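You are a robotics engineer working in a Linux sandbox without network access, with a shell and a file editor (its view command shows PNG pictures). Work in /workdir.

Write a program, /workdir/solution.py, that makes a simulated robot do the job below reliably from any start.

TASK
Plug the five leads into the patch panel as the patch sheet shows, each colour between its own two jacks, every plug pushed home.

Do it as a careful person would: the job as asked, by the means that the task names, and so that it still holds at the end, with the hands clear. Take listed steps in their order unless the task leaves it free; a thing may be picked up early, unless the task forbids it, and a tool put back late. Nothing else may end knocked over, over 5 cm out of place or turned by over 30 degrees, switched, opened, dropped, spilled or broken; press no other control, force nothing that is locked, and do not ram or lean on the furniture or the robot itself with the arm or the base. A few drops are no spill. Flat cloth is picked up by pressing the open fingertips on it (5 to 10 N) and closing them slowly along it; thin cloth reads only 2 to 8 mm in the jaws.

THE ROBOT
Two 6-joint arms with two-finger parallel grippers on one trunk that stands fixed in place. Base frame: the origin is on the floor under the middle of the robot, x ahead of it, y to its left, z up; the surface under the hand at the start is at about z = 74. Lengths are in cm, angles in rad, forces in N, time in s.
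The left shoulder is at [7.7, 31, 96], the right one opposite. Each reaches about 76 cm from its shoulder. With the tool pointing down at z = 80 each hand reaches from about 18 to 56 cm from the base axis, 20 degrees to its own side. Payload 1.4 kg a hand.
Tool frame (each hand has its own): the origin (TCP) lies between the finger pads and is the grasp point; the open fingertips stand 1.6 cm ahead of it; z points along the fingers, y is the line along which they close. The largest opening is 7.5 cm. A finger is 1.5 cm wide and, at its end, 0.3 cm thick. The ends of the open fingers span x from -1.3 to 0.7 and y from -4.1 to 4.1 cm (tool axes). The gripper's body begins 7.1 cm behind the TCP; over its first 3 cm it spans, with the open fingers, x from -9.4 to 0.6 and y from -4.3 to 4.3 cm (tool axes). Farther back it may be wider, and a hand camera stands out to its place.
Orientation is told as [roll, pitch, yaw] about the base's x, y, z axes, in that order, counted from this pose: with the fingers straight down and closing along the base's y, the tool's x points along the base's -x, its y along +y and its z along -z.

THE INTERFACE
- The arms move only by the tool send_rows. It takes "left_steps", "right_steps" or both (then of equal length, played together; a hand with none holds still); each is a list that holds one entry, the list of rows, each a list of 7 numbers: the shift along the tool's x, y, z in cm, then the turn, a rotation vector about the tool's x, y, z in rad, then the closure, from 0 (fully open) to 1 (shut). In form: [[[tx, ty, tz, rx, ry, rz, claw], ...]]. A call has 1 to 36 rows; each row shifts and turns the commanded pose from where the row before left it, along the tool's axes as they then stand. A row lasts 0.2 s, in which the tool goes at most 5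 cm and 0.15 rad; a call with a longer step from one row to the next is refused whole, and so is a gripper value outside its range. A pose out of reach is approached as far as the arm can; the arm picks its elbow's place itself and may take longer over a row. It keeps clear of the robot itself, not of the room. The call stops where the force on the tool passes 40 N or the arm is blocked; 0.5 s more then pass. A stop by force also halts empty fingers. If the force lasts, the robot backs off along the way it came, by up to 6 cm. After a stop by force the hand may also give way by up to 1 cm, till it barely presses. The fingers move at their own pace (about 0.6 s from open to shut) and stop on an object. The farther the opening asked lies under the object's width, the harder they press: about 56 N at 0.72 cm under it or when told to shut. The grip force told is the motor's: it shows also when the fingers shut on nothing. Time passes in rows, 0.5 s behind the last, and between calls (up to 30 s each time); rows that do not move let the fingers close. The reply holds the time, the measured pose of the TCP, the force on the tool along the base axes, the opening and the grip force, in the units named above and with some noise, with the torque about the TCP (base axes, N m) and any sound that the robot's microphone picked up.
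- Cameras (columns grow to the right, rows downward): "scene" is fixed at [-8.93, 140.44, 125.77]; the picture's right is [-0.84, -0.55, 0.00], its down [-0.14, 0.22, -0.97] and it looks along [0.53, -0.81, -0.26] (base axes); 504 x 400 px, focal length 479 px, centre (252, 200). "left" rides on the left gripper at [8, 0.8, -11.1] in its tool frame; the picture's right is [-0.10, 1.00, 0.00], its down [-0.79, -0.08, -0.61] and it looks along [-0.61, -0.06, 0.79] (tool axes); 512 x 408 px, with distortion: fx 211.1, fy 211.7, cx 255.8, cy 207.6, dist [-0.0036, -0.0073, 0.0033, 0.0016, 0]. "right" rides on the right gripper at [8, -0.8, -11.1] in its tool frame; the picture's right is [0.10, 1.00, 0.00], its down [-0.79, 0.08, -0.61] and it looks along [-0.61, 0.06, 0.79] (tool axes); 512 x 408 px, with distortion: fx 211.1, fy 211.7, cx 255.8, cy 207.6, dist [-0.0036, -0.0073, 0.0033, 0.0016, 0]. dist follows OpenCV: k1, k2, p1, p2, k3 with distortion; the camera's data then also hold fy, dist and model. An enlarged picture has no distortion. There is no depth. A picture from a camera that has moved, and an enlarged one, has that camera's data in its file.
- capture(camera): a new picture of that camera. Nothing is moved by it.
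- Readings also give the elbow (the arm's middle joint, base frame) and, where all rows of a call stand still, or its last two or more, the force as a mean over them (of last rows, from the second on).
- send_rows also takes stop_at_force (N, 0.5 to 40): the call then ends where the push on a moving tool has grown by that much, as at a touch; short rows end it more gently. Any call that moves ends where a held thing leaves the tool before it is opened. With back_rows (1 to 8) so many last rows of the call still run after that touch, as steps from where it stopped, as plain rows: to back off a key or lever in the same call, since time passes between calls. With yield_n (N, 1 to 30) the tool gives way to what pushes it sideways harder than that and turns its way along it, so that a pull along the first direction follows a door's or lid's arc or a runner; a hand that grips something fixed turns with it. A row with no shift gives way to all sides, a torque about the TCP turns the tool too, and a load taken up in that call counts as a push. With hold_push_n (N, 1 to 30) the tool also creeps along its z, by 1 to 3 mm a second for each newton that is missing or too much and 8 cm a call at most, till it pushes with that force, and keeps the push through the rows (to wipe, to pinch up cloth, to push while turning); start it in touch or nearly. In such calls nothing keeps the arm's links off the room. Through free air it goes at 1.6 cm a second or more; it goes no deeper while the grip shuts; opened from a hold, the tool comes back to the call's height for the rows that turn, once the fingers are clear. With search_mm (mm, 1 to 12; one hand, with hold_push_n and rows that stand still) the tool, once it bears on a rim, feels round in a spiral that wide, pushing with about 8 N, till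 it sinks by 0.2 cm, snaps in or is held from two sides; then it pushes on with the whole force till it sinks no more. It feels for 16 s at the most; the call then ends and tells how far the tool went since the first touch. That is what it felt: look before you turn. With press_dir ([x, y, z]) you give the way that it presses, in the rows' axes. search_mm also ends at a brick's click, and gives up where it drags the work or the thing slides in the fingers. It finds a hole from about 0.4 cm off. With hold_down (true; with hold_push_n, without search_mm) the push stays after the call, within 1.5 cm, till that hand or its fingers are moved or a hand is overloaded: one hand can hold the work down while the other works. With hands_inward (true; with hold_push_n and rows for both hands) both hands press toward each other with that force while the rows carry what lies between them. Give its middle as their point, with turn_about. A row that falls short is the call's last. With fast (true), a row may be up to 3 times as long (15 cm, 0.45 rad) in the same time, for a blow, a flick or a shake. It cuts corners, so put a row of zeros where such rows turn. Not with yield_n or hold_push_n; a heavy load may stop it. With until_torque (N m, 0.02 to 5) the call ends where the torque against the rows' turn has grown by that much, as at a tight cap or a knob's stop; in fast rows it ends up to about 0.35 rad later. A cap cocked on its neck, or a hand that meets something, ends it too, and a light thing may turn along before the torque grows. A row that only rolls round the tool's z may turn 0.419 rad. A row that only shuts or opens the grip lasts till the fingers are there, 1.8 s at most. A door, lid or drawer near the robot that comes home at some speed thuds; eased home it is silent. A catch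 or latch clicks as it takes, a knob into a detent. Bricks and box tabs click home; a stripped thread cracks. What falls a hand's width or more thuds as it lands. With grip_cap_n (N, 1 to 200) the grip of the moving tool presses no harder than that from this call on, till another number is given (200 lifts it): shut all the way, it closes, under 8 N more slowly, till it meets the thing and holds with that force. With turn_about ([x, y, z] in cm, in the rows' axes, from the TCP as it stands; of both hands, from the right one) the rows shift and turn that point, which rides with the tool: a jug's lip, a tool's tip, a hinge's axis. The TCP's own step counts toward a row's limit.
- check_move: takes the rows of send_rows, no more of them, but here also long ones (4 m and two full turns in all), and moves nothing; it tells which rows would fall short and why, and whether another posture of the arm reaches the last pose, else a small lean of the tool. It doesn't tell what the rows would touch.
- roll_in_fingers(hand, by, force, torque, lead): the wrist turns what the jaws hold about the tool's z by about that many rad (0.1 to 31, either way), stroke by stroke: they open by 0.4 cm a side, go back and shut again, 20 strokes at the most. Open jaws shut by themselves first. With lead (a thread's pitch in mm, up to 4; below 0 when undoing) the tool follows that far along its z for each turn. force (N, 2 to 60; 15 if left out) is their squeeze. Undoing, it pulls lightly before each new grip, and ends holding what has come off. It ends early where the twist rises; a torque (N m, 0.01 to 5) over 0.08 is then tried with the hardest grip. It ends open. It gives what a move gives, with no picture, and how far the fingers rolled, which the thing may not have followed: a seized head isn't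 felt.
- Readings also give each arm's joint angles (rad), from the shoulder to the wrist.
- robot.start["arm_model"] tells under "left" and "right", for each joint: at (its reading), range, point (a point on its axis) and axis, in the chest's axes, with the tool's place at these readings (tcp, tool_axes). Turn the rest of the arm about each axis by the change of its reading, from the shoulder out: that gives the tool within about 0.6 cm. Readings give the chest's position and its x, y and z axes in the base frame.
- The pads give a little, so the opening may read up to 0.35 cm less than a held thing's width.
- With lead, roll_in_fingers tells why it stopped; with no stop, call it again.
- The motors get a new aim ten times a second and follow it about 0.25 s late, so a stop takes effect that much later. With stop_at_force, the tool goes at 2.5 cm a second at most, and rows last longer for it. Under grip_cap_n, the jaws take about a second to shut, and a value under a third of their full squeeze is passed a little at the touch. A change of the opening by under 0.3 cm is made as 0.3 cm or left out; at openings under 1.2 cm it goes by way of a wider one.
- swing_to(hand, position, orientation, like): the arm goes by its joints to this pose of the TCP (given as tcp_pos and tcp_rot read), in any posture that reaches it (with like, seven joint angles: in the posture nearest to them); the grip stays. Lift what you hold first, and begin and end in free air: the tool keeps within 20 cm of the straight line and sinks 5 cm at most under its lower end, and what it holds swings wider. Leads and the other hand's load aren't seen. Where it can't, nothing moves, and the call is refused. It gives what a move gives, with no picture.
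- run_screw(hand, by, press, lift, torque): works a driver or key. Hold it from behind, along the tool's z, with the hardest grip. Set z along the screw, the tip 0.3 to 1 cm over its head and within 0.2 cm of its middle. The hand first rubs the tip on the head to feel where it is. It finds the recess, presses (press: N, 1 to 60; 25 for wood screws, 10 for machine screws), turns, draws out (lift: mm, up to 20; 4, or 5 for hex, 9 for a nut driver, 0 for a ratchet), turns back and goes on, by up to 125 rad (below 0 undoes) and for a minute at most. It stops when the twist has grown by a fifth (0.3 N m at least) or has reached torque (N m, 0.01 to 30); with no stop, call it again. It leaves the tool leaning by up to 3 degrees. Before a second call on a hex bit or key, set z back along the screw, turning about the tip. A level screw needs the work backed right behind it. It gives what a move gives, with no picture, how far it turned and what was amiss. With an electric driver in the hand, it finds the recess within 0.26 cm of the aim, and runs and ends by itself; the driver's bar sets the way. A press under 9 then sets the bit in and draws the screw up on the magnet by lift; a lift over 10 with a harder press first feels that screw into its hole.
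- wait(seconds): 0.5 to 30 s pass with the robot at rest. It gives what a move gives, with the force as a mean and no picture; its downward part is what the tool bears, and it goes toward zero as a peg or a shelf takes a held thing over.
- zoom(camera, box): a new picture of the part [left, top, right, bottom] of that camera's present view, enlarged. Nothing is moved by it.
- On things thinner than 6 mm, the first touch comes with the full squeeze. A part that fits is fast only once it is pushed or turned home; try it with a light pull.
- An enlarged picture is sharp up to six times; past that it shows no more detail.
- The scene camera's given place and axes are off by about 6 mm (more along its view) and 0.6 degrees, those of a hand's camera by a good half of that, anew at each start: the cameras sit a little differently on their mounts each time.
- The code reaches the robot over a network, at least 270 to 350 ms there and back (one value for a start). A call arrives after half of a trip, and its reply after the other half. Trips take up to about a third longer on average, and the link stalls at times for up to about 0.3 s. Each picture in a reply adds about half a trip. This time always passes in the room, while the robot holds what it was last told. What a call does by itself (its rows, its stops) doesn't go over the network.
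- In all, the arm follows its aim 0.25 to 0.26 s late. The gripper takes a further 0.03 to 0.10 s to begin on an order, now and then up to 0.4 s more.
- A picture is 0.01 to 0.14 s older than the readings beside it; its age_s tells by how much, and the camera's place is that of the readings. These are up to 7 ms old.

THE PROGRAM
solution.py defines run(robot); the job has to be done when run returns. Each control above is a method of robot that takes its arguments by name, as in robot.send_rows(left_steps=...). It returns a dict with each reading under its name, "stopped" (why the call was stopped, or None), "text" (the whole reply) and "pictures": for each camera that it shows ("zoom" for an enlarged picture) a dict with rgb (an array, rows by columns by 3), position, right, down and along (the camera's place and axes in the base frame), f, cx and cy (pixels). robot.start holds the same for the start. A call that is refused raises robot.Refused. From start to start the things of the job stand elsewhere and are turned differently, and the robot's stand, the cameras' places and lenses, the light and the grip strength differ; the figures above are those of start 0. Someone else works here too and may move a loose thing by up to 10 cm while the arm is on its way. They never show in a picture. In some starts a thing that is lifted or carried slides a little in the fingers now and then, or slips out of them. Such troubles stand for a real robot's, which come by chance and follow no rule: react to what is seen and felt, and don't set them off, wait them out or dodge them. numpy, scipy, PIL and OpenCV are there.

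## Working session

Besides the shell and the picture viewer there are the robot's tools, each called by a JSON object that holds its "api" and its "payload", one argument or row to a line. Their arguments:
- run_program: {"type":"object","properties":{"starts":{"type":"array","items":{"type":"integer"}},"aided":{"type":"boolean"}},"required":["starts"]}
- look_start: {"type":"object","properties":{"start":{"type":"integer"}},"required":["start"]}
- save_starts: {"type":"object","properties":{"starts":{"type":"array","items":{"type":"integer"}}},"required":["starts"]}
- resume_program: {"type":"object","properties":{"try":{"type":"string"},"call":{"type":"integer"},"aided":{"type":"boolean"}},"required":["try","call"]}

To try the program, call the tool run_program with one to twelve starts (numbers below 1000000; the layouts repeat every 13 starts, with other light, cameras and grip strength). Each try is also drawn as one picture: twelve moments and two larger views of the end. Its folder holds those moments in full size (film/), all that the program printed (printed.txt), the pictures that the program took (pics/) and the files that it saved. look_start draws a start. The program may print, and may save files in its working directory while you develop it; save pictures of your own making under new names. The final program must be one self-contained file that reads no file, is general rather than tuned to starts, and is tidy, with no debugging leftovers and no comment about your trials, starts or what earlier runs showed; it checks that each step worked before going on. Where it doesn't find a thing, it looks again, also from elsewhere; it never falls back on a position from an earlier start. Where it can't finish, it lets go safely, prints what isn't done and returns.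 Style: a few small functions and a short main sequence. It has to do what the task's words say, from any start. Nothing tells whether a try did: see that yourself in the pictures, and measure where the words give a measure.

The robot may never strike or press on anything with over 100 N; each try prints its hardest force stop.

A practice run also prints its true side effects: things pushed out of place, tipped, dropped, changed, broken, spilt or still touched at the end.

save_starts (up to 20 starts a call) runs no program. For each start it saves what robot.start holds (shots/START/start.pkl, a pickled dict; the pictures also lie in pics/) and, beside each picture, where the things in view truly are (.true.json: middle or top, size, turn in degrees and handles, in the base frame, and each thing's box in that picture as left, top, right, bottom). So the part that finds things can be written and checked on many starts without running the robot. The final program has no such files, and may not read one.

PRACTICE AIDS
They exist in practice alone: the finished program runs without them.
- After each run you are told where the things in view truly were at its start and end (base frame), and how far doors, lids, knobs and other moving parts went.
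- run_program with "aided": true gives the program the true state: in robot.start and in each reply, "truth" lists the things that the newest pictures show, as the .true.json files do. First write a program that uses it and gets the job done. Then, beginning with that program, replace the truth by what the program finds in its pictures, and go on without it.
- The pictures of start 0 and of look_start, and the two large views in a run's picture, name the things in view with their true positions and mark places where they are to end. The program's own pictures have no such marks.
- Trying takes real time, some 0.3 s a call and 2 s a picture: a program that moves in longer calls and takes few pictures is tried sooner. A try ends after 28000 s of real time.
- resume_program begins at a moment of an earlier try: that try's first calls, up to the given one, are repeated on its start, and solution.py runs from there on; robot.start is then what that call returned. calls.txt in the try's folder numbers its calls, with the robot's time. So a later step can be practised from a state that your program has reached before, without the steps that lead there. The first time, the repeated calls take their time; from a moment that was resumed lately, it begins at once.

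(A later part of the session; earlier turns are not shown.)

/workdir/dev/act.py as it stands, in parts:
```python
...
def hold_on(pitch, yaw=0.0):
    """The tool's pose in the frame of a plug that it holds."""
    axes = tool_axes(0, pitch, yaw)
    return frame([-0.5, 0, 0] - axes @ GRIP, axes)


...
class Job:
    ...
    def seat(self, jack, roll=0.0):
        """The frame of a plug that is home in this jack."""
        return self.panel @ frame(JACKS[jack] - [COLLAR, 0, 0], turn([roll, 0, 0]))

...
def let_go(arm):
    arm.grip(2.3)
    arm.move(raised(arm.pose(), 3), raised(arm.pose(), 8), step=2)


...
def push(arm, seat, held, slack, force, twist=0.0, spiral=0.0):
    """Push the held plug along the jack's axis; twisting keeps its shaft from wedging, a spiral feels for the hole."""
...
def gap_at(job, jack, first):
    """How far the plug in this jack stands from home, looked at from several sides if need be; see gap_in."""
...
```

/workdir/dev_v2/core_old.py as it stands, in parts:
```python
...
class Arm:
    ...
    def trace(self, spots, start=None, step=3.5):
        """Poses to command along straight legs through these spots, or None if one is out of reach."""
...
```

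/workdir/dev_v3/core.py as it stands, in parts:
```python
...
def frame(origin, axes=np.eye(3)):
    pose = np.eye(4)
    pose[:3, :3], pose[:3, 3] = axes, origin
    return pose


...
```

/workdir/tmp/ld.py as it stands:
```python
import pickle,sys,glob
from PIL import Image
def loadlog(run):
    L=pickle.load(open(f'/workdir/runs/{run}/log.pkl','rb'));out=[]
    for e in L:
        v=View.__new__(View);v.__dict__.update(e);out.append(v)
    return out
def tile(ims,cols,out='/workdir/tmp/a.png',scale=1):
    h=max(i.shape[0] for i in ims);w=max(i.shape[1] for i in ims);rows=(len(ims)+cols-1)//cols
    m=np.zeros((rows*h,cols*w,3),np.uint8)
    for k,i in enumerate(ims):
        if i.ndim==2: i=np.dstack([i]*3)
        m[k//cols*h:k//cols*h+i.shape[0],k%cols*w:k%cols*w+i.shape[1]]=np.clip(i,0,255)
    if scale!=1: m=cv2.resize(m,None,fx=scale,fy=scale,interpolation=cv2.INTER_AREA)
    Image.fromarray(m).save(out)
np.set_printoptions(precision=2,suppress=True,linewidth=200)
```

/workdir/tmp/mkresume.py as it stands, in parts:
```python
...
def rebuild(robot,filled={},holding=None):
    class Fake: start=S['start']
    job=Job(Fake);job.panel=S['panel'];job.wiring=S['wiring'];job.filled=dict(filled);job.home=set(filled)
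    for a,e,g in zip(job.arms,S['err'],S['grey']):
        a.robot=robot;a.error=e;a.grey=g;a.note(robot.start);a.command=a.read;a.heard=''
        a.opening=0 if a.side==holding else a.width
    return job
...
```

```bash
cd /workdir && sed -n 1,125p runs/023_start19/trace.txt | cut -c1-260
```

```text
   62 cal [ 0.58 -0.33 -0.23 -1.83  0.57 -2.29] [-0.01  0.15 -0.03] [-0.03  0.23  0.32] [-0.91  0.36 -0.22] [47.89  9.19] [138. 135. 129.]
   62 cal [-0.88  0.72  0.96  1.18 -1.08  2.3 ] [0.3  0.02 0.28] [ 0.16 -0.04 -0.15] [0.64 0.39 0.53] [47.89  9.19] [128. 118. 108.]
   68 wiring {'red': [1, 8], 'yellow': [0, 7], 'green': [3, 6], 'blue': [5, 10], 'white': [9, 2]}
   68 > survey ()
   72     wide #19 right red 6 [35.13  3.24 94.35]
   72      verify red #20 <41.4 -18.0 74.7 y18 r0> q0.99
   72      verify red #21 <39.9 -14.1 74.8 y46 r0> q0.99
   72     wide #19 right yellow 3 [35.13  3.24 94.35]
   72      verify yellow #22 <39.7 -32.5 74.8 y25 r-0> q0.63
   72      verify yellow #23 <42.7 -36.5 74.6 y-70 r-18> q0.11
   72     wide #19 right green 1 [35.13  3.24 94.35]
   72      verify green #24 <49.9 52.6 74.7 y31 r-4> q0.97
   72     wide #19 right blue 2 [35.13  3.24 94.35]
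   72      verify blue #25 <39.4 30.9 74.7 y-30 r0> q0.99
   72      verify blue #26 <41.6 35.0 74.7 y-30 r0> q0.99
   72     wide #19 right white 9 [35.13  3.24 94.35]
   72      verify white #27 <28.9 6.9 74.8 y88 r-0> q1.00
   72      verify white #28 <24.5 6.3 74.8 y115 r-1> q1.00
   90     wide #29 right yellow 5 [ 38.58 -22.62  94.  ]
   90      verify yellow #30 <39.7 -32.7 74.8 y23 r-1> q0.99
   90      verify yellow #31 <41.5 -37.0 74.8 y24 r-1> q0.99
   90 < survey (white, blue, red, green, yellow)
   90 > connect (, white)
   97     wide #32 right white 10 [29.19  3.25 90.46]
   97      verify white #33 <28.6 6.8 74.7 y88 r-0> q1.00
   97      verify white #34 <42.4 -14.8 74.7 y20 r-1> q0.65
   97      verify white #35 <42.6 -32.3 74.8 y-138 r0> q0.57
   97      verify white #36 <42.9 29.6 74.8 y-30 r-0> q0.61
   97      verify white #37 <16.7 -11.4 74.7 y89 r0> q0.56
   97   plans 3 of ways l0.70:9:0.00 l0.70:2:0.00 r0.70:9:0.00 r0.70:2:0.15 l0.55:2:0.00 r0.55:2:0.30 -> ('right', 9, 0.0)
  108      fit take white #38 <28.9 7.1 74.7 y89 r1> q0.99 d [ 0.34 -0.28 -0.  ] [ 0.   -0.02  0.01]
  111      fit take white #39 <28.9 7.2 74.8 y88 r2> q0.99 d [0.11 0.06 0.  ] [-0.   -0.01 -0.  ]
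  119      steps 0.11,0.20,0.28 | 0.03,0.12,0.14 | 0.01,-0.03,0.00 | -0.15,-0.20,-0.16 | 0.20,0.10,0.20 | -0.07,-0.14,0.23
  119    take right white <28.6 6.8 74.7 y88 r-0> pitch,yaw [-0.7  0. ] -> [-0.04  0.    0.28] 1.32
  129    carry True T[35.73  4.04 78.71 -0.   -0.7  -0.01] 1.32 dev 0.6 0.5 0.8 0.7 0.4
  133      ring #40 [ 0.   -0.26  0.  ] q0.84
  133      fit aim white #40 <38.8 4.0 77.5 y-0 r1> q0.95 d [-0.03  0.04  0.05] [-0.   -0.02 -0.  ]
  133      fit aim white #40 <38.5 4.0 77.1 y-0 r3> q-0.44 d [-0.43  0.04 -0.34] [-0.   -0.04 -0.  ]
  133      fit aim white #40 <38.1 4.1 76.8 y0 r10> q0.88 d [-0.88  0.07 -0.49] [-0.    0.03  0.  ]
  144      push (4, 0, 0) True [-1.4  -0.   -0.05] [ 0.2 -0.6 -0.6] [-3.2, -0.7, -1.7] 1.32 dev 1.9
  144      steps -0.29,-0.25,-0.39 | 0.10,-0.02,0.08 | 0.05,0.23,0.23 | -0.28,-0.18,-0.15 | 0.10,0.37,0.11 | -0.07,-0.01,-0.04 | 0.17,0.14,0.21 | 0.00,-0.10,0.01 | 0.01,0.11,-0.05
  144    enter True
  150      push (10,) True [-0.11 -0.1   0.09] [ 1.6 -0.6 -0.6] [-8.0, -1.6, -0.8] 1.32 dev 5.5
  156    ! right push {'heard': 'snap'} [45.72  3.37 78.78  0.03 -0.7  -0.04]
  156      push (14,) True [ 0.95 -0.27  0.12] [ 1.4 -0.7 -0.6] [-12.2, -2.0, -1.7] 1.32 dev 8.2
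  158      push (-1,) True [ 0.31  0.31 -0.02] [1.4 0.  0.3] [2.4, 0.4, -1.8] 1.32 dev 1.2
  162    snapped True
  163      seen #41 white -0.00
  163    gap 9 -0.00
  167     wide #42 right white 10 [29.16  3.56 90.8 ]
  167      verify white #43 <16.7 -16.4 74.7 y90 r2> q0.53
  167      verify white #44 <16.7 -16.3 74.8 y91 r4> q0.64
  167      verify white #45 <16.3 31.1 74.8 y-138 r-0> q0.49
  167      verify white #46 <33.5 44.6 74.7 y-159 r1> q0.21
  167      verify white #47 <43.1 29.5 74.7 y-29 r-0> q0.56
  167      verify white #48 <42.8 -32.3 74.8 y-138 r-2> q0.55
  182     wide #49 left white 9 [29.32 15.41 90.36]
  182      verify white #50 <22.4 13.6 74.7 y127 r0> q1.00
  182   plans 2 of ways l0.70:2:0.00 r0.70:2:0.15 l0.55:2:0.00 r0.55:2:0.30 -> ('right', 2, 0.15)
  195      fit take white #51 <22.3 14.0 74.8 y127 r1> q0.99 d [ 0.33 -0.19 -0.  ] [ 0.   -0.02  0.  ]
  199      fit take white #52 <22.1 14.1 74.8 y127 r3> q0.96 d [0.3 0.1 0. ] [ 0.   -0.03  0.  ]
  207      steps -0.02,-0.14,-0.20 | 0.30,0.18,0.18 | 0.14,-0.01,-0.00 | -0.15,0.11,-0.00 | -0.09,0.10,0.06 | 0.04,0.06,0.36
  207    take right white <22.4 13.6 74.7 y127 r0> pitch,yaw [-0.7  0. ] -> [ 0.17 -0.    0.42] 1.32
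  219    carry True T[36.03 14.35 82.24  0.2  -0.69 -0.13] 1.32 dev 0.6 0.4 0.4 0.2 0.2 0.4
  223      ring #53 [ 0.   -0.18  0.06] q0.97
  223      fit aim white #53 <38.9 14.2 80.0 y-1 r-3> q0.83 d [-0.08  0.03 -0.36] [-0.    0.05  0.  ]
  223      fit aim white #53 <39.0 14.2 80.0 y-0 r-8> q0.97 d [ 0.01  0.05 -0.29] [ 0.    0.14 -0.  ]
  223      fit aim white #53 <38.7 14.2 79.9 y-2 r7> q0.10 d [-0.37  0.01 -0.37] [-0.    0.08  0.  ]
  228      ring #54 [ 0.   -0.07  0.46] q0.58
  228      fit aim white #54 <39.0 14.3 81.1 y1 r-5> q0.98 d [ 0.09  0.   -0.13] [-0.    0.11  0.01]
  228      fit aim white #54 <39.1 14.4 81.1 y1 r-6> q0.97 d [ 0.21  0.03 -0.15] [-0.    0.12  0.02]
  228      fit aim white #54 <38.8 14.3 80.8 y-2 r11> q0.60 d [-0.17 -0.08 -0.35] [-0.    0.01  0.  ]
  239      push (4, 0, 0) True [-1.51 -0.42  0.38] [ 0.1 -0.9 -1. ] [-2.5, -1.2, -0.4] 1.32 dev 1.5
  239      steps -0.28,0.15,0.01 | 0.10,-0.38,-0.41 | -0.30,0.14,0.03 | -0.02,-0.18,0.46 | 0.51,0.58,1.25 | -0.09,0.25,-0.24 | -0.30,-0.14,-0.26 | 0.10,-0.18,0.15 | -0.02,-0.02,-0.01 | -0.03,-0.06,0.14 | -0.12,-0.04,0.03
  239    enter True
  245      push (10,) True [-1.   -0.67 -0.15] [-0.3  0.9 -0.5] [-10.8, -4.0, -0.8] 1.32 dev 5.5
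  251      push (14,) True [ 1.89 -1.64  0.69] [ 0.8 -2.4 -3.5] [-8.7, -3.5, -1.4] 1.34 dev 5.5
  257      push (18,) True [ 2.06 -1.85  0.75] [-0.4 -2.2 -3.1] [-15.8, -3.2, -0.7] 1.34 dev 8.1
  264      push (21,) True [ 2.16 -2.02  0.75] [-0.5 -2.4 -3.2] [-18.1, -2.5, -1.8] 1.34 dev 9.7
  270      push (24,) True [ 2.27 -2.08  0.82] [-1.3 -2.4 -3.5] [-19.6, -1.5, 0.3] 1.34 dev 11.2
  276      push (28,) True [ 2.4  -2.22  0.83] [-1.  -3.3 -3.8] [-25.5, -3.3, -0.5] 1.34 dev 13.3
  282      push (32,) True [ 2.54 -2.32  0.9 ] [-0.4 -3.6 -4.3] [-26.8, -0.6, -2.0] 1.34 dev 15.4
  285      push (-1,) True [-0.38 -0.33 -0.17] [-0.2  1.   0. ] [-1.0, -1.3, 0.2] 1.34 dev 0.4
  288    snapped False
  290      ring #55 [0.   0.17 0.04] q0.97
  290      seen #55 white inf
  290    gap 2 inf
  300     wide #56 left white 10 [29.27 15.45 90.38]
  300      verify white #57 <42.6 15.5 74.7 y37 r-4> q0.97
  300   plans 0 of ways l0.70:2:0.00 r0.70:2:0.15 l0.55:2:0.00 r0.55:2:0.30 -> None
  300   free_cord #56 white ((<38.8 12.2 74.8 y43 r0>, 5.00), (<37.8 11.1 74.8 y43 r0>, 6.50), (<36.8 10.0 74.8 y43 r0>, 8.00), (<35.7 9.0 74.8 y43 r0>, 9.50), (<34.7 7.9 74.8 y43 r0>, 11.00), (<33.5 7.0 74.8 y37 r0>, 12.50))
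  314      fit cord white #58 <38.9 12.2 74.8 y43 r0> q1.00 d [ 0.  -0.1  0. ] [ 0.  0. -0.]
  317      fit cord white #59 <39.0 12.1 74.8 y43 r0> q1.00 d [ 0.  -0.1  0. ] [ 0.  0. -0.]
  326      steps -0.14,0.11,-0.26 | -0.08,0.11,-0.22 | -0.14,0.10,-0.01 | 0.34,-0.29,0.28 | 0.00,0.08,0.03 | -0.25,0.20,0.19
  326    take left white <38.8 12.2 74.8 y43 r0> pitch,yaw [-0.7  0. ] -> [ 0.04 -0.   -0.09] 0.29
  335    carry True T[33.17 12.6  77.59 -0.   -0.7   0.89] 0.29 dev 0.4 0.3 0.3 0.1 0.3 0.4
  341    laid (<37.0 17.3 74.8 y51 r0>, <42.5 15.6 74.8 y43 r0>) (<37.2 17.1 77.3 y51 r-0>)
  344     wide #60 left white 5 [34.89 15.3  94.01]
  344      verify white #61 <38.0 17.1 74.7 y50 r-0> q0.99
  344   plans 4 of ways l0.70:2:0.00 r0.70:2:0.15 l0.55:2:0.00 r0.55:2:0.30 -> ('left', 2, 0.0)
  352      fit take white #62 <38.1 16.8 74.7 y49 r-3> q0.90 d [-0.16 -0.22 -0.  ] [ 0.    0.05 -0.01]
  355      fit take white #63 <38.1 16.8 74.7 y49 r-2> q0.89 d [-0.03 -0.01 -0.01] [ 0.   -0.03  0.01]
  363      steps 0.13,-0.12,0.29 | 0.03,0.02,-0.09 | -0.10,0.09,0.05 | 0.01,-0.01,0.01 | 0.02,-0.02,-0.02 | 0.17,0.04,0.10
  363    take left white <38.0 17.1 74.7 y50 r-0> pitch,yaw [-0.7  0. ] -> [ 0.09 -0.    0.11] 1.32
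  370    carry True T[35.95 14.54 81.93 -0.   -0.7  -0.01] 1.32 dev 0.3 0.4 0.3 0.1
  374      ring #64 [ 0.    0.02 -0.09] q0.80
  374      fit aim white #64 <39.5 14.3 80.8 y-1 r-1> q1.00 d [ 0.09 -0.02 -0.07] [ 0.    0.02 -0.  ]
  374      fit aim white #64 <39.6 14.3 80.8 y-1 r-1> q1.00 d [ 0.22 -0.02 -0.11] [ 0.    0.02 -0.  ]
  374      fit aim white #64 <39.9 14.3 80.7 y-1 r1> q1.00 d [ 0.47 -0.03 -0.31] [-0.   0.2  0. ]
  385      push (4, 0, 0) True [-2.33  0.03  0.25] [ 0.3  0.1 -0.1] [-3.9, -0.3, -1.2] 1.32 dev 2.8
  391      push (6, 0.1, 0) True [-1.2   0.02  0.25] [ 1.2 -0.9  0.2] [-4.5, -0.5, 1.5] 1.32 dev 4.0
  391      steps -0.53,0.32,-0.44 | 0.45,-0.09,0.27 | -0.02,-0.08,0.07 | -0.29,0.19,-0.34 | 0.09,0.07,0.14 | 0.09,-0.07,0.03 | -0.01,0.02,0.00 | -0.10,-0.04,-0.05 | -0.68,0.07,-0.23
  391    enter True
  397      push (10,) True [-0.82 -0.    0.29] [ 1.6  0.7 -0.2] [-11.4, -0.5, 4.5] 1.32 dev 7.7
  403      push (14,) True [-0.4  -0.03  0.32] [ 1.6  0.7 -0.2] [-14.9, -0.9, 3.6] 1.32 dev 10.8
  409    ! left push {'heard': 'snap'} [45.2  14.43 82.35  0.04 -0.72 -0.03]
  409      push (18,) True [ 0.36 -0.05  0.46] [1.6 0.2 0. ] [-18.6, -1.2, 2.8] 1.32 dev 13.6
  411      push (-1,) True [-0.11  0.04  0.19] [ 1.6  1.1 -0.3] [-0.7, 1.1, 3.9] 1.32 dev 0.8
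  415    snapped True
  416      seen #65 white 0.07
  416    gap 2 0.07
  416 < connect None
  416 > connect (, blue)
  420     wide #66 left blue 3 [38.   41.05 94.23]
  420      verify blue #67 <39.4 31.0 74.7 y-29 r-3> q0.99
```

```bash
cd /workdir && cat tmp/show.py; sed -n '28,52p;62,92p' runs/024_start18/trace.txt | cut -c1-240; tail -25 runs/024_start18/trace.txt | cut -c1-200
```

```text
"""usage: show.py run n n n ...   draws logged views with fits -> tmp/a.png"""
import sys,pickle
sys.path.insert(0,'/workdir')
exec(open('/workdir/dev/core.py').read()+open('/workdir/dev/see.py').read())
exec(open('/workdir/tmp/ld.py').read())
def views(run):
    L=loadlog(run)
    class A: pass
    for v in L:
        v.rgb=cv2.imdecode(v.jpg,1);v.arm=A();v.arm.grey=v.grey;v.arm.side=v.side
    return L
def draw(v,im,plug,col):
    eye=apply(np.linalg.inv(plug),v.pose[:3,3])
    p=outline(np.zeros((1,5)),eye,0,True)[0]
    for u in v.project(apply(plug,np.r_[p[0],[[5,0,0]]])): cv2.circle(im,(int(round(u[0])),int(round(u[1]))),2,col,-1)
if __name__=='__main__':
    a=sys.argv[1:];sc=1;cols=3
    while a[0][0]=='-':
        if a[0][1]=='s': sc=float(a[0][2:])
        if a[0][1]=='c': cols=int(a[0][2:])
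        a=a[1:]
    cache={};ims=[]
    for t in a:
        if not t.isdigit(): run=t;L=cache.setdefault(run,views(run));continue
        v=L[int(t)];im=v.rgb.copy()
        if hasattr(v,'fit'): draw(v,im,v.fit,(255,0,255))
        if hasattr(v,'jack'):
            an=np.linspace(0,6.28,24)
            for u in v.project(apply(v.jack,v.shift+np.c_[0*an,np.sin(an),np.cos(an)])): cv2.circle(im,(int(round(u[0])),int(round(u[1]))),1,(0,255,255),-1)
        cv2.putText(im,'#%s %s %s q%.2f'%(t,v.side,v.tag,getattr(v,'q',0)),(3,14),0,.5,(0,255,255),1);ims.append(im)
    tile(ims,min(cols,len(ims)),scale=sc)
  100 > connect (, white)
  104     wide #37 left white 12 [29.1  10.44 89.8 ]
  104      verify white #38 <28.2 10.9 74.8 y120 r-1> q0.97
  104      verify white #39 <32.4 13.3 74.8 y120 r0> q0.99
  104   plans 6 of ways l0.70:9:0.00 l0.70:2:0.00 r0.70:9:0.00 r0.70:2:0.00 l0.55:2:0.00 r0.55:2:0.00 -> ('right', 2, 0.0)
  117      fit take white #40 <28.4 11.3 74.8 y120 r-1> q0.97 d [ 0.3  -0.38  0.  ] [ 0.    0.01 -0.  ]
  121      fit take white #41 <28.3 11.4 74.8 y121 r1> q0.97 d [0.09 0.08 0.  ] [ 0.   -0.04  0.01]
  129      steps 0.06,-0.07,-0.12 | 0.18,0.20,0.09 | 0.05,0.08,0.06 | -0.02,0.07,-0.09 | -0.12,-0.10,-0.08 | -0.07,-0.15,0.24
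  129    take right white <28.2 10.9 74.8 y120 r-1> pitch,yaw [-0.7  0. ] -> [ 0.13 -0.    0.42] 1.36
  139    carry True T[35.31  9.53 82.25 -0.   -0.7  -0.  ] 1.36 dev 0.7 0.5 0.6 0.2 0.3
  144      ring #42 [ 0.   -0.24  0.03] q0.80
  144      fit aim white #42 <38.3 9.5 81.2 y-0 r3> q0.99 d [ 0.01 -0.    0.2 ] [ 0.   -0.04  0.  ]
  144      fit aim white #42 <37.7 9.7 80.6 y-1 r-0> q0.67 d [-0.55  0.11 -0.37] [ 0.    0.01 -0.  ]
  144      fit aim white #42 <37.8 9.7 80.4 y-0 r7> q0.87 d [-0.58  0.1  -0.51] [-0.    0.09  0.  ]
  155      push (4, 0, 0) True [-1.23  0.01 -0.04] [ 0.1 -1.4 -1. ] [-4.1, -1.8, -1.9] 1.36 dev 1.9
  155      steps -0.58,-0.28,-0.47 | 0.10,0.04,0.27 | 0.07,0.27,0.04 | -0.09,-0.04,0.05 | 0.08,-0.03,0.02 | -0.07,0.04,0.04 | -0.00,0.05,0.11 | 0.04,0.04,-0.00 | -0.03,0.07,0.05
  155    enter True
  161      push (10,) True [-0.05 -0.24  0.08] [ 0.5 -0.3 -0.9] [-9.4, -2.8, -0.6] 1.36 dev 5.6
  168    ! right push {'heard': 'snap'} [45.31  8.86 82.25  0.02 -0.66 -0.04]
  168      push (14,) True [ 0.98 -0.39  0.14] [ 0.8 -0.1 -1.2] [-13.4, -3.4, -1.1] 1.36 dev 8.1
  170      push (-1,) True [0.27 0.36 0.03] [0.9 0.5 0.2] [0.7, 0.4, 0.3] 1.36 dev 0.9
  173    snapped True
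  175      seen #43 white 0.05
  175    gap 2 0.05
  184     wide #44 left white 12 [29.09 10.32 90.35]
  205      fit take white #53 <38.9 17.3 74.7 y73 r-4> q0.97 d [ 0.24 -0.22 -0.  ] [ 0.    0.06 -0.01]
  209      fit take white #54 <39.2 17.3 74.7 y74 r-3> q0.64 d [ 0.09 -0.28 -0.  ] [ 0.   -0.    0.02]
  217      steps -0.21,-0.08,-0.51 | 0.16,0.29,0.48 | 0.35,0.15,0.10 | -0.08,-0.13,-0.29 | 0.21,0.09,0.31 | 0.19,0.11,0.16
  217    take right white <38.7 17.1 74.7 y73 r-0> pitch,yaw [-0.7  0. ] -> [ 0.14 -0.    0.18] 1.38
  228    carry True T[35.27 -0.97 78.61 -0.   -0.7  -0.  ] 1.36 dev 1.2 0.2 0.5 0.6 0.7 1.1
  232      ring #55 [ 0.   -0.26 -0.03] q0.63
  232      fit aim white #55 <38.2 -0.8 77.3 y-0 r-1> q0.69 d [-0.02  0.02 -0.03] [-0.    0.02  0.  ]
  232      fit aim white #55 <36.9 -0.7 76.6 y-0 r3> q0.88 d [-1.3   0.09 -0.69] [ 0.   -0.05  0.  ]
  232      fit aim white #55 <37.2 -0.7 76.4 y-1 r8> q0.88 d [-1.18  0.09 -0.65] [ 0.    0.06 -0.  ]
  237      ring #56 [ 0.    0.17 -0.37] q0.50
  237      fit aim white #56 <38.3 -0.6 78.1 y-0 r3> q0.85 d [-0.   -0.01 -0.06] [-0.   -0.03 -0.  ]
  237      fit aim white #56 <38.2 -0.6 78.1 y-0 r4> q0.82 d [-0.2   0.01 -0.02] [-0.   -0.06 -0.  ]
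  237      fit aim white #56 <38.4 -0.6 78.0 y-1 r6> q0.78 d [ 0.    0.03 -0.14] [ 0.    0.11 -0.  ]
  237      steps -0.25,-0.30,-0.16 | 0.03,0.17,0.02 | -0.21,0.11,0.13 | 0.15,0.29,0.83
  237    enter False
  242      ring #57 [ 0.   -0.33  0.01] q0.54
  242      fit aim white #57 <38.4 -0.7 78.0 y-0 r2> q1.00 d [-0.06  0.01 -0.06] [-0.   -0.01 -0.  ]
  242      fit aim white #57 <38.3 -0.7 78.1 y-1 r1> q1.00 d [-0.15  0.01 -0.03] [-0. -0. -0.]
  242      fit aim white #57 <37.6 -0.7 77.4 y-0 r8> q0.27 d [-0.96  0.05 -0.46] [-0.    0.08  0.  ]
  253      push (4, 0, 0) True [-2.42 -0.09  0.01] [-0.2  0.2  0.1] [-5.3, -1.0, 2.2] 1.36 dev 3.2
  259      push (6, 0.1, 0) True [-1.23 -0.32  0.07] [ 1.2 -0.7 -0.7] [-2.7, -1.8, -2.3] 1.36 dev 3.7
  259      steps -0.36,0.01,-0.05 | 0.27,0.26,0.76 | 0.04,0.13,0.25 | -0.09,-0.13,-0.06 | -0.11,0.18,0.06 | -0.06,-0.08,0.08 | 0.08,0.05,-0.01 | -0.03,0.06,0.06 | -0.22,0.01,-0.03
  259    enter True
  265      push (10,) True [-0.29 -0.45  0.12] [ 0.4 -0.6 -0.7] [-10.7, -2.4, -0.3] 1.36 dev 6.5
  272      push (14,) True [ 0.64 -0.57  0.19] [ 0.6 -0.5 -0.9] [-13.9, -3.0, 0.8] 1.36 dev 9.1
  278    ! right push {'heard': 'snap'} [45.27 -1.68 78.92  0.02 -0.71 -0.03]
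  278      push (18,) True [ 0.95 -0.65  0.25] [ 0.7 -1.  -1. ] [-17.0, -3.4, -0.2] 1.36 dev 11.4
  280      push (-1,) True [ 0.23  0.07 -0.01] [0.7 0.2 0.2] [0.2, -1.9, -1.0] 1.36 dev 0.6
  284    snapped True
  285      seen #58 white -0.04
  285    gap 9 -0.04
 1111      push (-1,) True [ 0.18 -0.11  0.15] [ 0.5  0.4 -0.1] [-1.1, 0.6, 2.6] 1.36 dev 1.3
 1114    snapped True
 1116      seen #119 green -0.06
 1116    gap 3 -0.06
 1116 < connect None
 1124      seen #120 blue -0.03
 1124    final 5 -0.03
 1127      seen #121 blue -0.00
 1127    final 10 -0.00
 1129      seen #122 white -0.01
 1129    final 9 -0.01
 1138      seen #123 green -0.04
 1138    final 3 -0.04
 1140      seen #124 red 0.09
 1140    final 8 0.09
 1142      seen #125 white 0.15
 1142    final 2 0.15
 1145      seen #126 yellow 0.11
 1145    final 7 0.11
 1147      seen #127 red -0.01
 1147    final 1 -0.01
 1149      seen #128 green -0.00
 1149    final 6 -0.00
 1151      seen #129 yellow -0.01
 1151    final 0 -0.01
```

View /workdir/runs/024_start18/film.png

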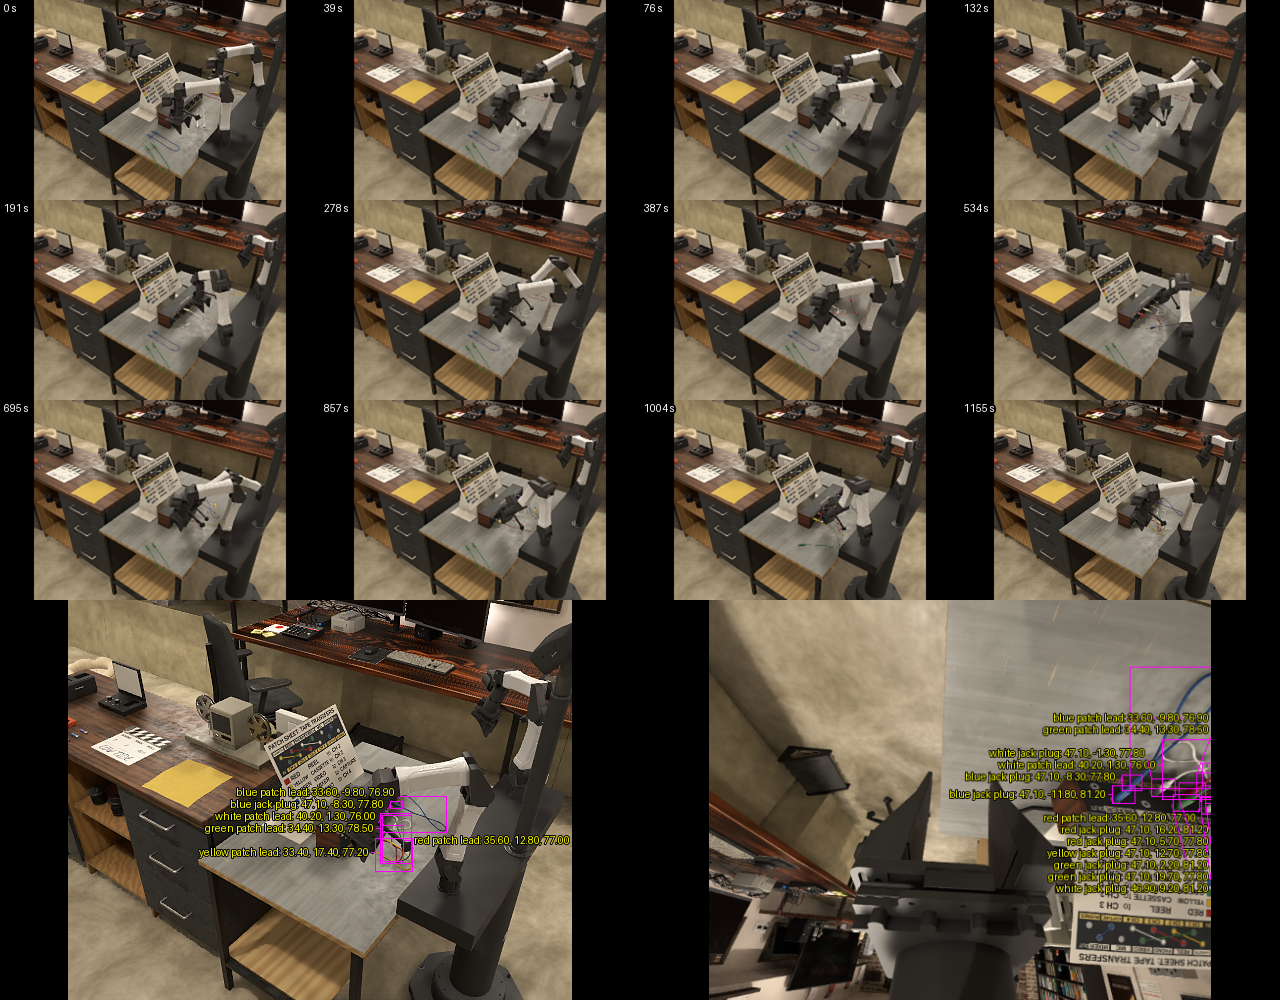

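```bash
cd /workdir && ls runs/024_start18 runs/024_start18/film | head -50; for d in runs/023_* runs/024_*; do echo -n "$d: "; python3 - $d <<'E'
import sys,re
g={};f={}
for l in open(sys.argv[1]+'/trace.txt'):
    m=re.search(r' gap (\d+) (\S+)',l)
    if m: g[int(m[1])]=m[2]
    m=re.search(r' final (\d+) (\S+)',l)
    if m: f[int(m[1])]=m[2]
print(' '.join('%d:%s/%s'%(j,g.get(j),f.get(j)) for j in sorted(f)))
E
done; python3 tmp/show.py -c3 024_start18 43 125 124 126 122 128
```

```text
runs/024_start18:
calls.txt
film
film.png
log.pkl
pics
printed.txt
solution.py
state.pkl
trace.txt

runs/024_start18/film:
00_0s.png
01_39s.png
02_76s.png
03_132s.png
04_191s.png
05_278s.png
06_387s.png
07_534s.png
08_695s.png
09_857s.png
10_1004s.png
11_1155s.png
runs/023_start13: 0:-0.04/-0.06 1:-0.03/-0.03 2:0.02/0.07 3:-0.03/-0.03 5:-0.11/-0.05 6:0.14/0.09 7:-0.05/0.07 8:0.06/0.10 9:-0.00/0.10 10:-0.11/0.02
runs/023_start14: 0:-0.06/-0.05 1:-0.09/-0.03 2:0.14/0.02 3:-0.04/-0.04 5:-0.02/-0.01 6:-0.09/-0.07 7:-0.16/-0.05 8:-0.06/-0.03 9:-0.00/-0.06 10:0.05/-0.01
runs/023_start17: 0:-0.07/-0.05 1:-0.06/-0.04 2:0.02/0.15 3:-0.06/-0.05 5:-0.08/-0.05 6:-0.04/-0.01 7:-0.12/0.01 8:-0.07/-0.02 9:0.02/0.07 10:-0.07/0.02
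runs/023_start19: 0:-0.06/-0.06 1:-0.06/0.02 2:0.07/0.07 3:0.00/-0.03 5:-0.04/-0.03 6:0.12/0.12 7:-0.00/-0.00 8:-0.06/0.02 9:-0.00/0.10 10:0.06/0.08
runs/023_start21: 0:-0.05/0.01 1:-0.02/-0.03 2:0.02/0.07 3:-0.08/-0.05 5:-0.04/0.01 6:-0.03/-0.00 7:0.01/-0.04 8:0.04/-0.00 9:-0.08/-0.15 10:-0.05/-0.01
runs/023_start22: 0:-0.02/-0.02 1:-0.06/-0.00 2:-0.00/-0.00 3:-0.05/-0.03 5:-0.09/-0.00 6:-0.00/-0.00 7:-0.10/0.01 8:0.04/0.05 9:-0.18/-0.03 10:0.02/0.05
runs/023_start24: 2:0.15/0.11 3:-0.03/inf 5:-0.04/-0.02 6:-0.08/-0.05 7:-0.10/0.06 8:0.10/inf 10:-0.06/inf
runs/023_start25: 0:-0.05/0.03 1:0.08/0.10 2:0.05/0.05 3:-0.01/-0.04 5:-0.05/-0.00 6:0.01/-0.03 7:-0.09/0.14 8:-0.04/0.05 9:0.02/0.02 10:-0.05/0.07
runs/024_start15: 0:-0.10/-0.10 1:-0.07/-0.01 2:0.20/0.04 3:-0.07/-0.10 5:-0.04/-0.03 6:-0.03/-0.04 7:-0.10/-0.03 8:-0.05/-0.05 9:0.12/0.02 10:-0.04/0.07
runs/024_start16: 0:0.02/0.07 1:0.03/0.06 2:0.02/0.12 3:0.01/-0.03 5:-0.00/-0.06 6:-0.00/0.03 7:-0.09/0.07 8:-0.03/0.05 9:-0.10/0.02 10:0.05/-0.03
runs/024_start18: 0:-0.09/-0.01 1:-0.05/-0.01 2:0.05/0.15 3:-0.06/-0.04 5:-0.06/-0.03 6:-0.00/-0.00 7:-0.07/0.11 8:-0.03/0.09 9:-0.04/-0.01 10:-0.04/-0.00
runs/024_start20: 0:-0.06/-0.06 1:0.08/0.06 2:-0.05/0.02 3:-0.04/-0.04 5:-0.09/-0.04 6:-0.06/-0.03 7:-0.08/-0.03 8:-0.04/-0.01 9:0.05/-0.00 10:-0.01/0.02
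runs/024_start23: 0:-0.03/0.04 1:-0.05/-0.01 2:0.02/0.05 3:-0.04/-0.04 5:0.00/-0.00 6:-0.00/0.02 7:0.05/0.16 8:-0.08/0.02 9:0.02/-0.10 10:-0.03/-0.00
runs/024_start24: 0:0.10/0.12 1:-0.01/0.02 2:0.15/0.15 3:-0.05/-0.04 5:-0.03/-0.00 6:-0.03/-0.01 7:-0.10/-0.08 8:-0.00/-0.05 9:-0.22/-0.17 10:-0.12/0.03
```

View /workdir/tmp/a.png

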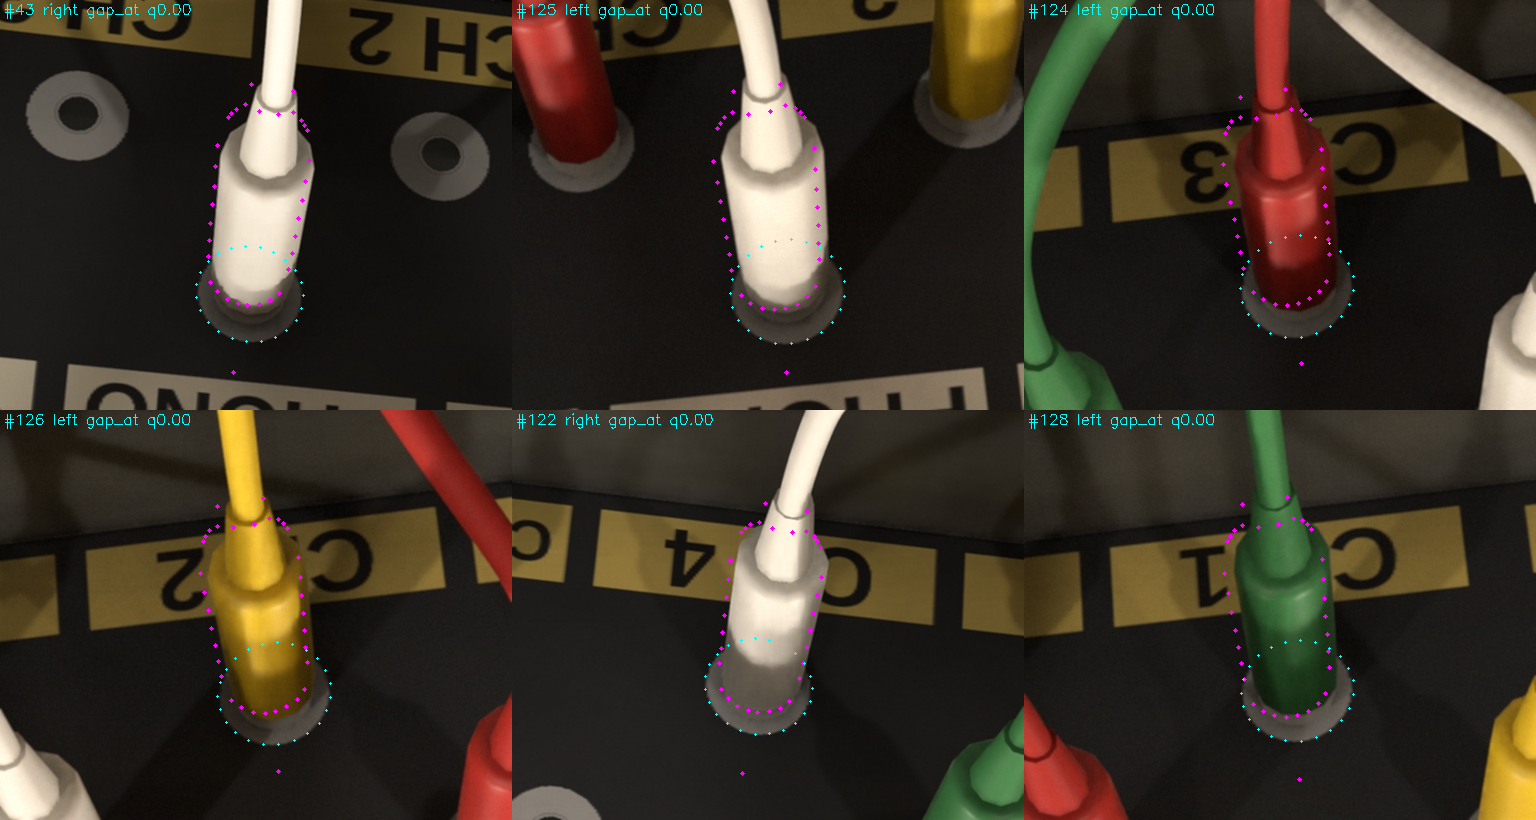

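```bash
cd /workdir && cat tmp/mkresume.py; cat dev/r5.py; awk 'NR>=85 && NR<=112' runs/024_start18/calls.txt | cut -c1-200
```

```text
"""usage: mkresume.py RUN experiment.py  -> solution.py that rebuilds the Job of that run (for resume_program)"""
import sys,pickle,re,base64,zlib,os,numpy as np
run,exp=sys.argv[1:3]
d=f'/workdir/runs/{run}/'
if os.path.exists(d+'state.pkl'): S=pickle.load(open(d+'state.pkl','rb'))
else:
    st=pickle.load(open('/workdir/shots/%s/start.pkl'%run.split('start')[1],'rb'))
    for p in st['pictures'].values(): p['rgb']=np.zeros(p['rgb'].shape,np.uint8)
    S=dict(start=st,err=[],grey=[])
    L=open(d+'trace.txt').read().split('\n')
    for l in L[:2]:
        v=[np.array(x.split(),float) for x in re.findall(r'\[([^\]]*)\]',l)]
        S['err'].append(np.r_[np.radians(v[0]),v[1],np.radians(v[2]),v[3]]);S['grey'].append(v[5])
    S['panel']=pickle.load(open(d+'log.pkl','rb'))[-1]['panel'];S['wiring']=eval(L[2].split('wiring')[1])
src=''.join(open('/workdir/dev/%s.py'%n).read() for n in('core','see','act','dbg'))
src+='\nimport base64,zlib\nS=pickle.loads(zlib.decompress(base64.b64decode(%r)))\n'%base64.b64encode(zlib.compress(pickle.dumps(S)))
src+='''
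def rebuild(robot,filled={},holding=None):
    class Fake: start=S['start']
    job=Job(Fake);job.panel=S['panel'];job.wiring=S['wiring'];job.filled=dict(filled);job.home=set(filled)
    for a,e,g in zip(job.arms,S['err'],S['grey']):
        a.robot=robot;a.error=e;a.grey=g;a.note(robot.start);a.command=a.read;a.heard=''
        a.opening=0 if a.side==holding else a.width
    return job
def scene(robot,tag,box=(120,170,420,400)):
    r=robot.zoom(camera='scene',box=list(box));cv2.imwrite(tag+'.jpg',r['pictures']['zoom']['rgb'][...,::-1])
'''+open(exp).read()
open('/workdir/solution.py','w').write(src)
def _run(robot):
    job=rebuild(robot,{2:'white',9:'white',5:'blue',10:'blue',8:'red'},'left');arm=job.arms[0]
    held=frame([.18,0,.38])@hold_on(-.7);plug=plug_frame(37.7,-11.7,74.75,np.radians(-57))
    if not carry(job,arm,'red',drawn(job.seat(1),STANDOFF)@held):
        lay_down(job,arm,'red',held,[level(plug)])
    connect(job,'red');inspect(job)
85 142.1 s send_rows
86 143.6 s send_rows
87 144.0 s zoom
88 145.7 s send_rows
89 147.0 s send_rows
90 148.3 s send_rows
91 149.6 s send_rows
92 150.9 s send_rows
93 152.1 s send_rows
94 153.4 s send_rows
95 155.0 s send_rows
96 161.3 s send_rows
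97 167.6 s send_rows
98 169.5 s send_rows
99 171.1 s send_rows
100 173.3 s send_rows
101 174.8 s send_rows
102 175.2 s zoom
103 180.4 s send_rows
104 184.0 s send_rows
105 184.4 s zoom
106 186.8 s zoom
107 187.6 s zoom
108 188.3 s zoom
109 189.0 s zoom
110 189.8 s zoom
111 190.5 s zoom
112 192.4 s send_rows
```

```bash
cd /workdir && cat > dev/r6.py <<'E'
def _run(robot):
    job=rebuild(robot,{2:'white'},'right');arm=job.arms[1]
    held=frame([.13,0,.22])@hold_on(-.7);seat=job.seat(2)@frame([0,-.24,.03])
    for f in EXTRA: push(arm,seat,held,np.eye(4),f,twist=.12)
    push(arm,seat,held,np.eye(4),-1);let_go(arm)
    print(gap_at(job,2,arm),arm.heard)
EXTRA=[]
E
python3 tmp/mkresume.py 024_start18 dev/r6.py
```

```text
(no output)
```

{"api": "resume_program", "payload": {
  "try": "024_start18",
  "call": 97
}}

```text
start 18: the program ran to its end; ended at 175 s after 5 calls; force stops 0; side effects: none; picture: runs/025_start18/film.png
truly, at the start (base frame, cm): red patch lead middle [40.5, -28.7, 74.3]; red jack plug middle [54.9, -29.4, 74.7], turned -83.0 degrees; yellow patch lead middle [32.2, -42.4, 74.3]; yellow jack plug middle [42.8, -32.8, 74.7], turned -57.0 degrees; yellow jack plug middle [45.4, -36.8, 74.7], turned -57.0 degrees; green patch lead middle [35.8, 55.7, 74.2]; green jack plug middle [49.6, 51.5, 74.7], turned -117.0 degrees; green jack plug middle [47.5, 47.2, 74.7], turned -117.0 degrees; blue patch lead middle [41.0, 40.5, 74.3]; blue jack plug middle [55.3, 41.8, 74.7], turned -95.0 degrees; blue jack plug middle [54.9, 37.0, 74.7], turned -95.0 degrees; white patch lead middle [38.2, 0.5, 74.3]; white jack plug middle [28.8, 11.4, 74.7], turned 31.0 degrees; white jack plug middle [32.9, 13.9, 74.7], turned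 31.0 degrees
truly, at the end (base frame, cm): red patch lead middle [40.5, -28.7, 74.3]; red jack plug middle [54.3, -24.6, 74.7], turned -83.0 degrees; red jack plug middle [54.9, -29.4, 74.7], turned -83.0 degrees; green patch lead middle [35.8, 55.7, 74.2]; green jack plug middle [49.6, 51.5, 74.7], turned -117.0 degrees; green jack plug middle [47.5, 47.2, 74.7], turned -117.0 degrees; blue patch lead middle [41.0, 40.5, 74.3]; blue jack plug middle [55.3, 41.8, 74.7], turned -95.0 degrees; blue jack plug middle [54.9, 37.0, 74.7], turned -95.0 degrees; white patch lead middle [33.6, 6.3, 76.1]; white jack plug middle [47.0, 9.2, 81.2], turned -90.0 degrees; white jack plug middle [39.9, 17.7, 74.7], turned -16.0 degrees; patch sheet middle [73.1, 8.8, 92.3], turned -90.0 degrees
0.1749999999999999 
home 1
```

```bash
cd /workdir && sed -i 's/^EXTRA=.*/EXTRA=[18]/' dev/r6.py && python3 tmp/mkresume.py 024_start18 dev/r6.py
```

```text
(no output)
```

{"api": "resume_program", "payload": {
  "try": "024_start18",
  "call": 97
}}

```text
start 18: the program ran to its end; ended at 182 s after 6 calls; force stops 0; side effects: none; picture: runs/026_start18/film.png
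truly, at the start (base frame, cm): red patch lead middle [40.5, -28.7, 74.3]; red jack plug middle [54.9, -29.4, 74.7], turned -83.0 degrees; yellow patch lead middle [32.2, -42.4, 74.3]; yellow jack plug middle [42.8, -32.8, 74.7], turned -57.0 degrees; yellow jack plug middle [45.4, -36.8, 74.7], turned -57.0 degrees; green patch lead middle [35.8, 55.7, 74.2]; green jack plug middle [49.6, 51.5, 74.7], turned -117.0 degrees; green jack plug middle [47.5, 47.2, 74.7], turned -117.0 degrees; blue patch lead middle [41.0, 40.5, 74.3]; blue jack plug middle [55.3, 41.8, 74.7], turned -95.0 degrees; blue jack plug middle [54.9, 37.0, 74.7], turned -95.0 degrees; white patch lead middle [38.2, 0.5, 74.3]; white jack plug middle [28.8, 11.4, 74.7], turned 31.0 degrees; white jack plug middle [32.9, 13.9, 74.7], turned 31.0 degrees
truly, at the end (base frame, cm): red patch lead middle [40.5, -28.7, 74.3]; red jack plug middle [54.3, -24.6, 74.7], turned -83.0 degrees; green patch lead middle [35.8, 55.7, 74.2]; green jack plug middle [49.6, 51.5, 74.7], turned -117.0 degrees; green jack plug middle [47.5, 47.2, 74.7], turned -117.0 degrees; blue patch lead middle [41.0, 40.5, 74.3]; blue jack plug middle [55.3, 41.8, 74.7], turned -95.0 degrees; blue jack plug middle [54.9, 37.0, 74.7], turned -95.0 degrees; white patch lead middle [33.9, 6.1, 76.1]; white jack plug middle [47.1, 9.2, 81.2], turned -90.0 degrees; white jack plug middle [39.9, 17.8, 74.7], turned -15.0 degrees; patch sheet middle [73.1, 8.8, 92.3], turned -90.0 degrees
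0.04999999999999993 
home 1
```

```bash
cd /workdir && cat > tmp/offs.py <<'E'
import re,glob,sys,numpy as np
rows=[]
for f in sorted(glob.glob('runs/017_*/trace.txt')+glob.glob('runs/02[3-9]_*/trace.txt')+glob.glob('runs/0[3-9]*_*/trace.txt')):
    seq=[];on=False;snap=False;ent=None
    for l in open(f):
        m=re.search(r'push \((-?\d+)[^)]*\) (\w+) \[([^\]]*)\]',l)
        if 'snap\'' in l: snap=True
        if m and not on: ent=np.array(m[3].split(),float)
        if m and on and int(m[1])>0: seq.append((int(m[1]),np.array(m[3].split(),float),snap))
        if 'enter True' in l: on=True;seq=[];snap=False
        if 'snapped' in l:
            if on: rows.append((f.split('/')[1],l.split()[0],'True' in l,ent,seq))
            on=False
print(len(rows))
def key(r):
    pre=[s for s in r[4] if not s[2]]
    return max([s[1][0] for s in pre],default=-9),max([np.linalg.norm(s[1][1:]) for s in pre],default=0)
for k in (0,1):
    for r in sorted(rows,key=lambda r:-key(r)[k])[:8]: print(r[0],r[1],r[2],np.round(key(r),2),r[3],[(s[0],list(s[1])) for s in r[4]][:4])
    print()
for r in rows:
    if not r[2]: print(r[0],r[1],r[3],[(s[0],[float(x) for x in s[1]]) for s in r[4]])
E
python3 tmp/offs.py | sed 's/np.float64//g' | cut -c1-260
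```

```text
201
017_start9 819 False [ 4.63 16.85] [ -0.86 -10.27   5.36] [(10, [(1.45), (-11.31), (6.76)]), (14, [(2.49), (-11.92), (7.59)]), (18, [(2.96), (-12.41), (8.3)]), (21, [(3.31), (-12.72), (8.81)])]
023_start19 288 False [2.54 2.49] [-1.51 -0.42  0.38] [(10, [(-1.0), (-0.67), (-0.15)]), (14, [(1.89), (-1.64), (0.69)]), (18, [(2.06), (-1.85), (0.75)]), (21, [(2.16), (-2.02), (0.75)])]
024_start18 959 True [1.38 0.22] [-1.27 -0.08  0.27] [(10, [(-0.04), (-0.03), (0.22)]), (14, [(1.38), (0.03), (0.19)]), (18, [(1.69), (0.01), (0.26)])]
017_start9 200 True [1.33 0.17] [-1.53  0.08 -0.01] [(10, [(0.24), (0.02), (-0.0)]), (14, [(0.76), (-0.12), (-0.02)]), (18, [(1.33), (-0.17), (-0.02)]), (21, [(1.74), (-0.28), (0.06)])]
023_start14 713 True [0.96 0.18] [-1.74  0.03  0.16] [(10, [(-0.06), (-0.06), (0.16)]), (14, [(0.96), (-0.01), (0.18)]), (18, [(1.34), (-0.02), (0.24)])]
017_start9 463 True [0.84 0.11] [-1.46 -0.01  0.18] [(10, [(-0.07), (0.01), (0.09)]), (14, [(0.84), (0.08), (0.07)]), (18, [(1.23), (0.15), (0.14)])]
023_start17 169 True [0.75 0.39] [-0.95 -0.15  0.16] [(10, [(0.75), (-0.38), (0.08)]), (14, [(1.46), (-0.54), (0.12)])]
023_start22 923 True [0.71 0.4 ] [-1.27 -0.13  0.01] [(10, [(-0.11), (-0.26), (0.14)]), (14, [(0.71), (-0.34), (0.21)]), (18, [(1.26), (-0.41), (0.27)])]

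017_start9 819 False [ 4.63 16.85] [ -0.86 -10.27   5.36] [(10, [(1.45), (-11.31), (6.76)]), (14, [(2.49), (-11.92), (7.59)]), (18, [(2.96), (-12.41), (8.3)]), (21, [(3.31), (-12.72), (8.81)])]
023_start19 288 False [2.54 2.49] [-1.51 -0.42  0.38] [(10, [(-1.0), (-0.67), (-0.15)]), (14, [(1.89), (-1.64), (0.69)]), (18, [(2.06), (-1.85), (0.75)]), (21, [(2.16), (-2.02), (0.75)])]
023_start24 1259 False [-0.3   0.86] [-1.32 -0.06  0.18] [(10, [(-0.99), (-0.32), (0.02)]), (14, [(-0.82), (-0.45), (0.02)]), (18, [(-0.62), (-0.56), (0.13)]), (21, [(-0.47), (-0.72), (0.19)])]
017_start11 630 True [0.19 0.69] [-1.53  0.21  0.19] [(10, [(-0.81), (0.31), (0.31)]), (14, [(-0.39), (0.44), (0.36)]), (18, [(0.19), (0.53), (0.44)]), (21, [(0.72), (0.59), (0.55)])]
024_start20 739 True [-0.75  0.68] [-1.74  0.26  0.33] [(10, [(-1.25), (0.32), (0.47)]), (14, [(-0.75), (0.39), (0.56)]), (18, [(0.36), (0.46), (0.71)])]
024_start20 399 True [0.5  0.65] [-1.46  0.12  0.04] [(10, [(-0.25), (0.4), (0.18)]), (14, [(0.5), (0.62), (0.19)]), (18, [(1.11), (0.74), (0.28)])]
023_start14 578 True [-0.52  0.65] [-1.89 -0.25  0.29] [(10, [(-0.52), (-0.4), (0.51)]), (14, [(0.42), (-0.58), (0.54)])]
017_start11 423 True [-0.13  0.65] [-1.88 -0.21  0.13] [(10, [(-0.84), (-0.31), (0.33)]), (14, [(-0.13), (-0.53), (0.37)]), (18, [(0.57), (-0.66), (0.44)])]

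017_start9 819 [ -0.86 -10.27   5.36] [(10, [1.45, -11.31, 6.76]), (14, [2.49, -11.92, 7.59]), (18, [2.96, -12.41, 8.3]), (21, [3.31, -12.72, 8.81]), (24, [3.6, -13.05, 9.27]), (28, [3.78, -13.16, 9.61]), (32, [4.63, -13.18, 10.5])]
023_start19 288 [-1.51 -0.42  0.38] [(10, [-1.0, -0.67, -0.15]), (14, [1.89, -1.64, 0.69]), (18, [2.06, -1.85, 0.75]), (21, [2.16, -2.02, 0.75]), (24, [2.27, -2.08, 0.82]), (28, [2.4, -2.22, 0.83]), (32, [2.54, -2.32, 0.9])]
023_start22 984 [-1.29 -0.08  0.44] []
023_start24 1259 [-1.32 -0.06  0.18] [(10, [-0.99, -0.32, 0.02]), (14, [-0.82, -0.45, 0.02]), (18, [-0.62, -0.56, 0.13]), (21, [-0.47, -0.72, 0.19]), (24, [-0.3, -0.81, 0.29]), (28, [-2.04, 0.05, 0.0]), (32, [-1.82, 0.06, 0.28])]
024_start24 1153 [-1.86 -0.22 -0.54] [(10, [-1.81, 0.3, -0.43])]
```

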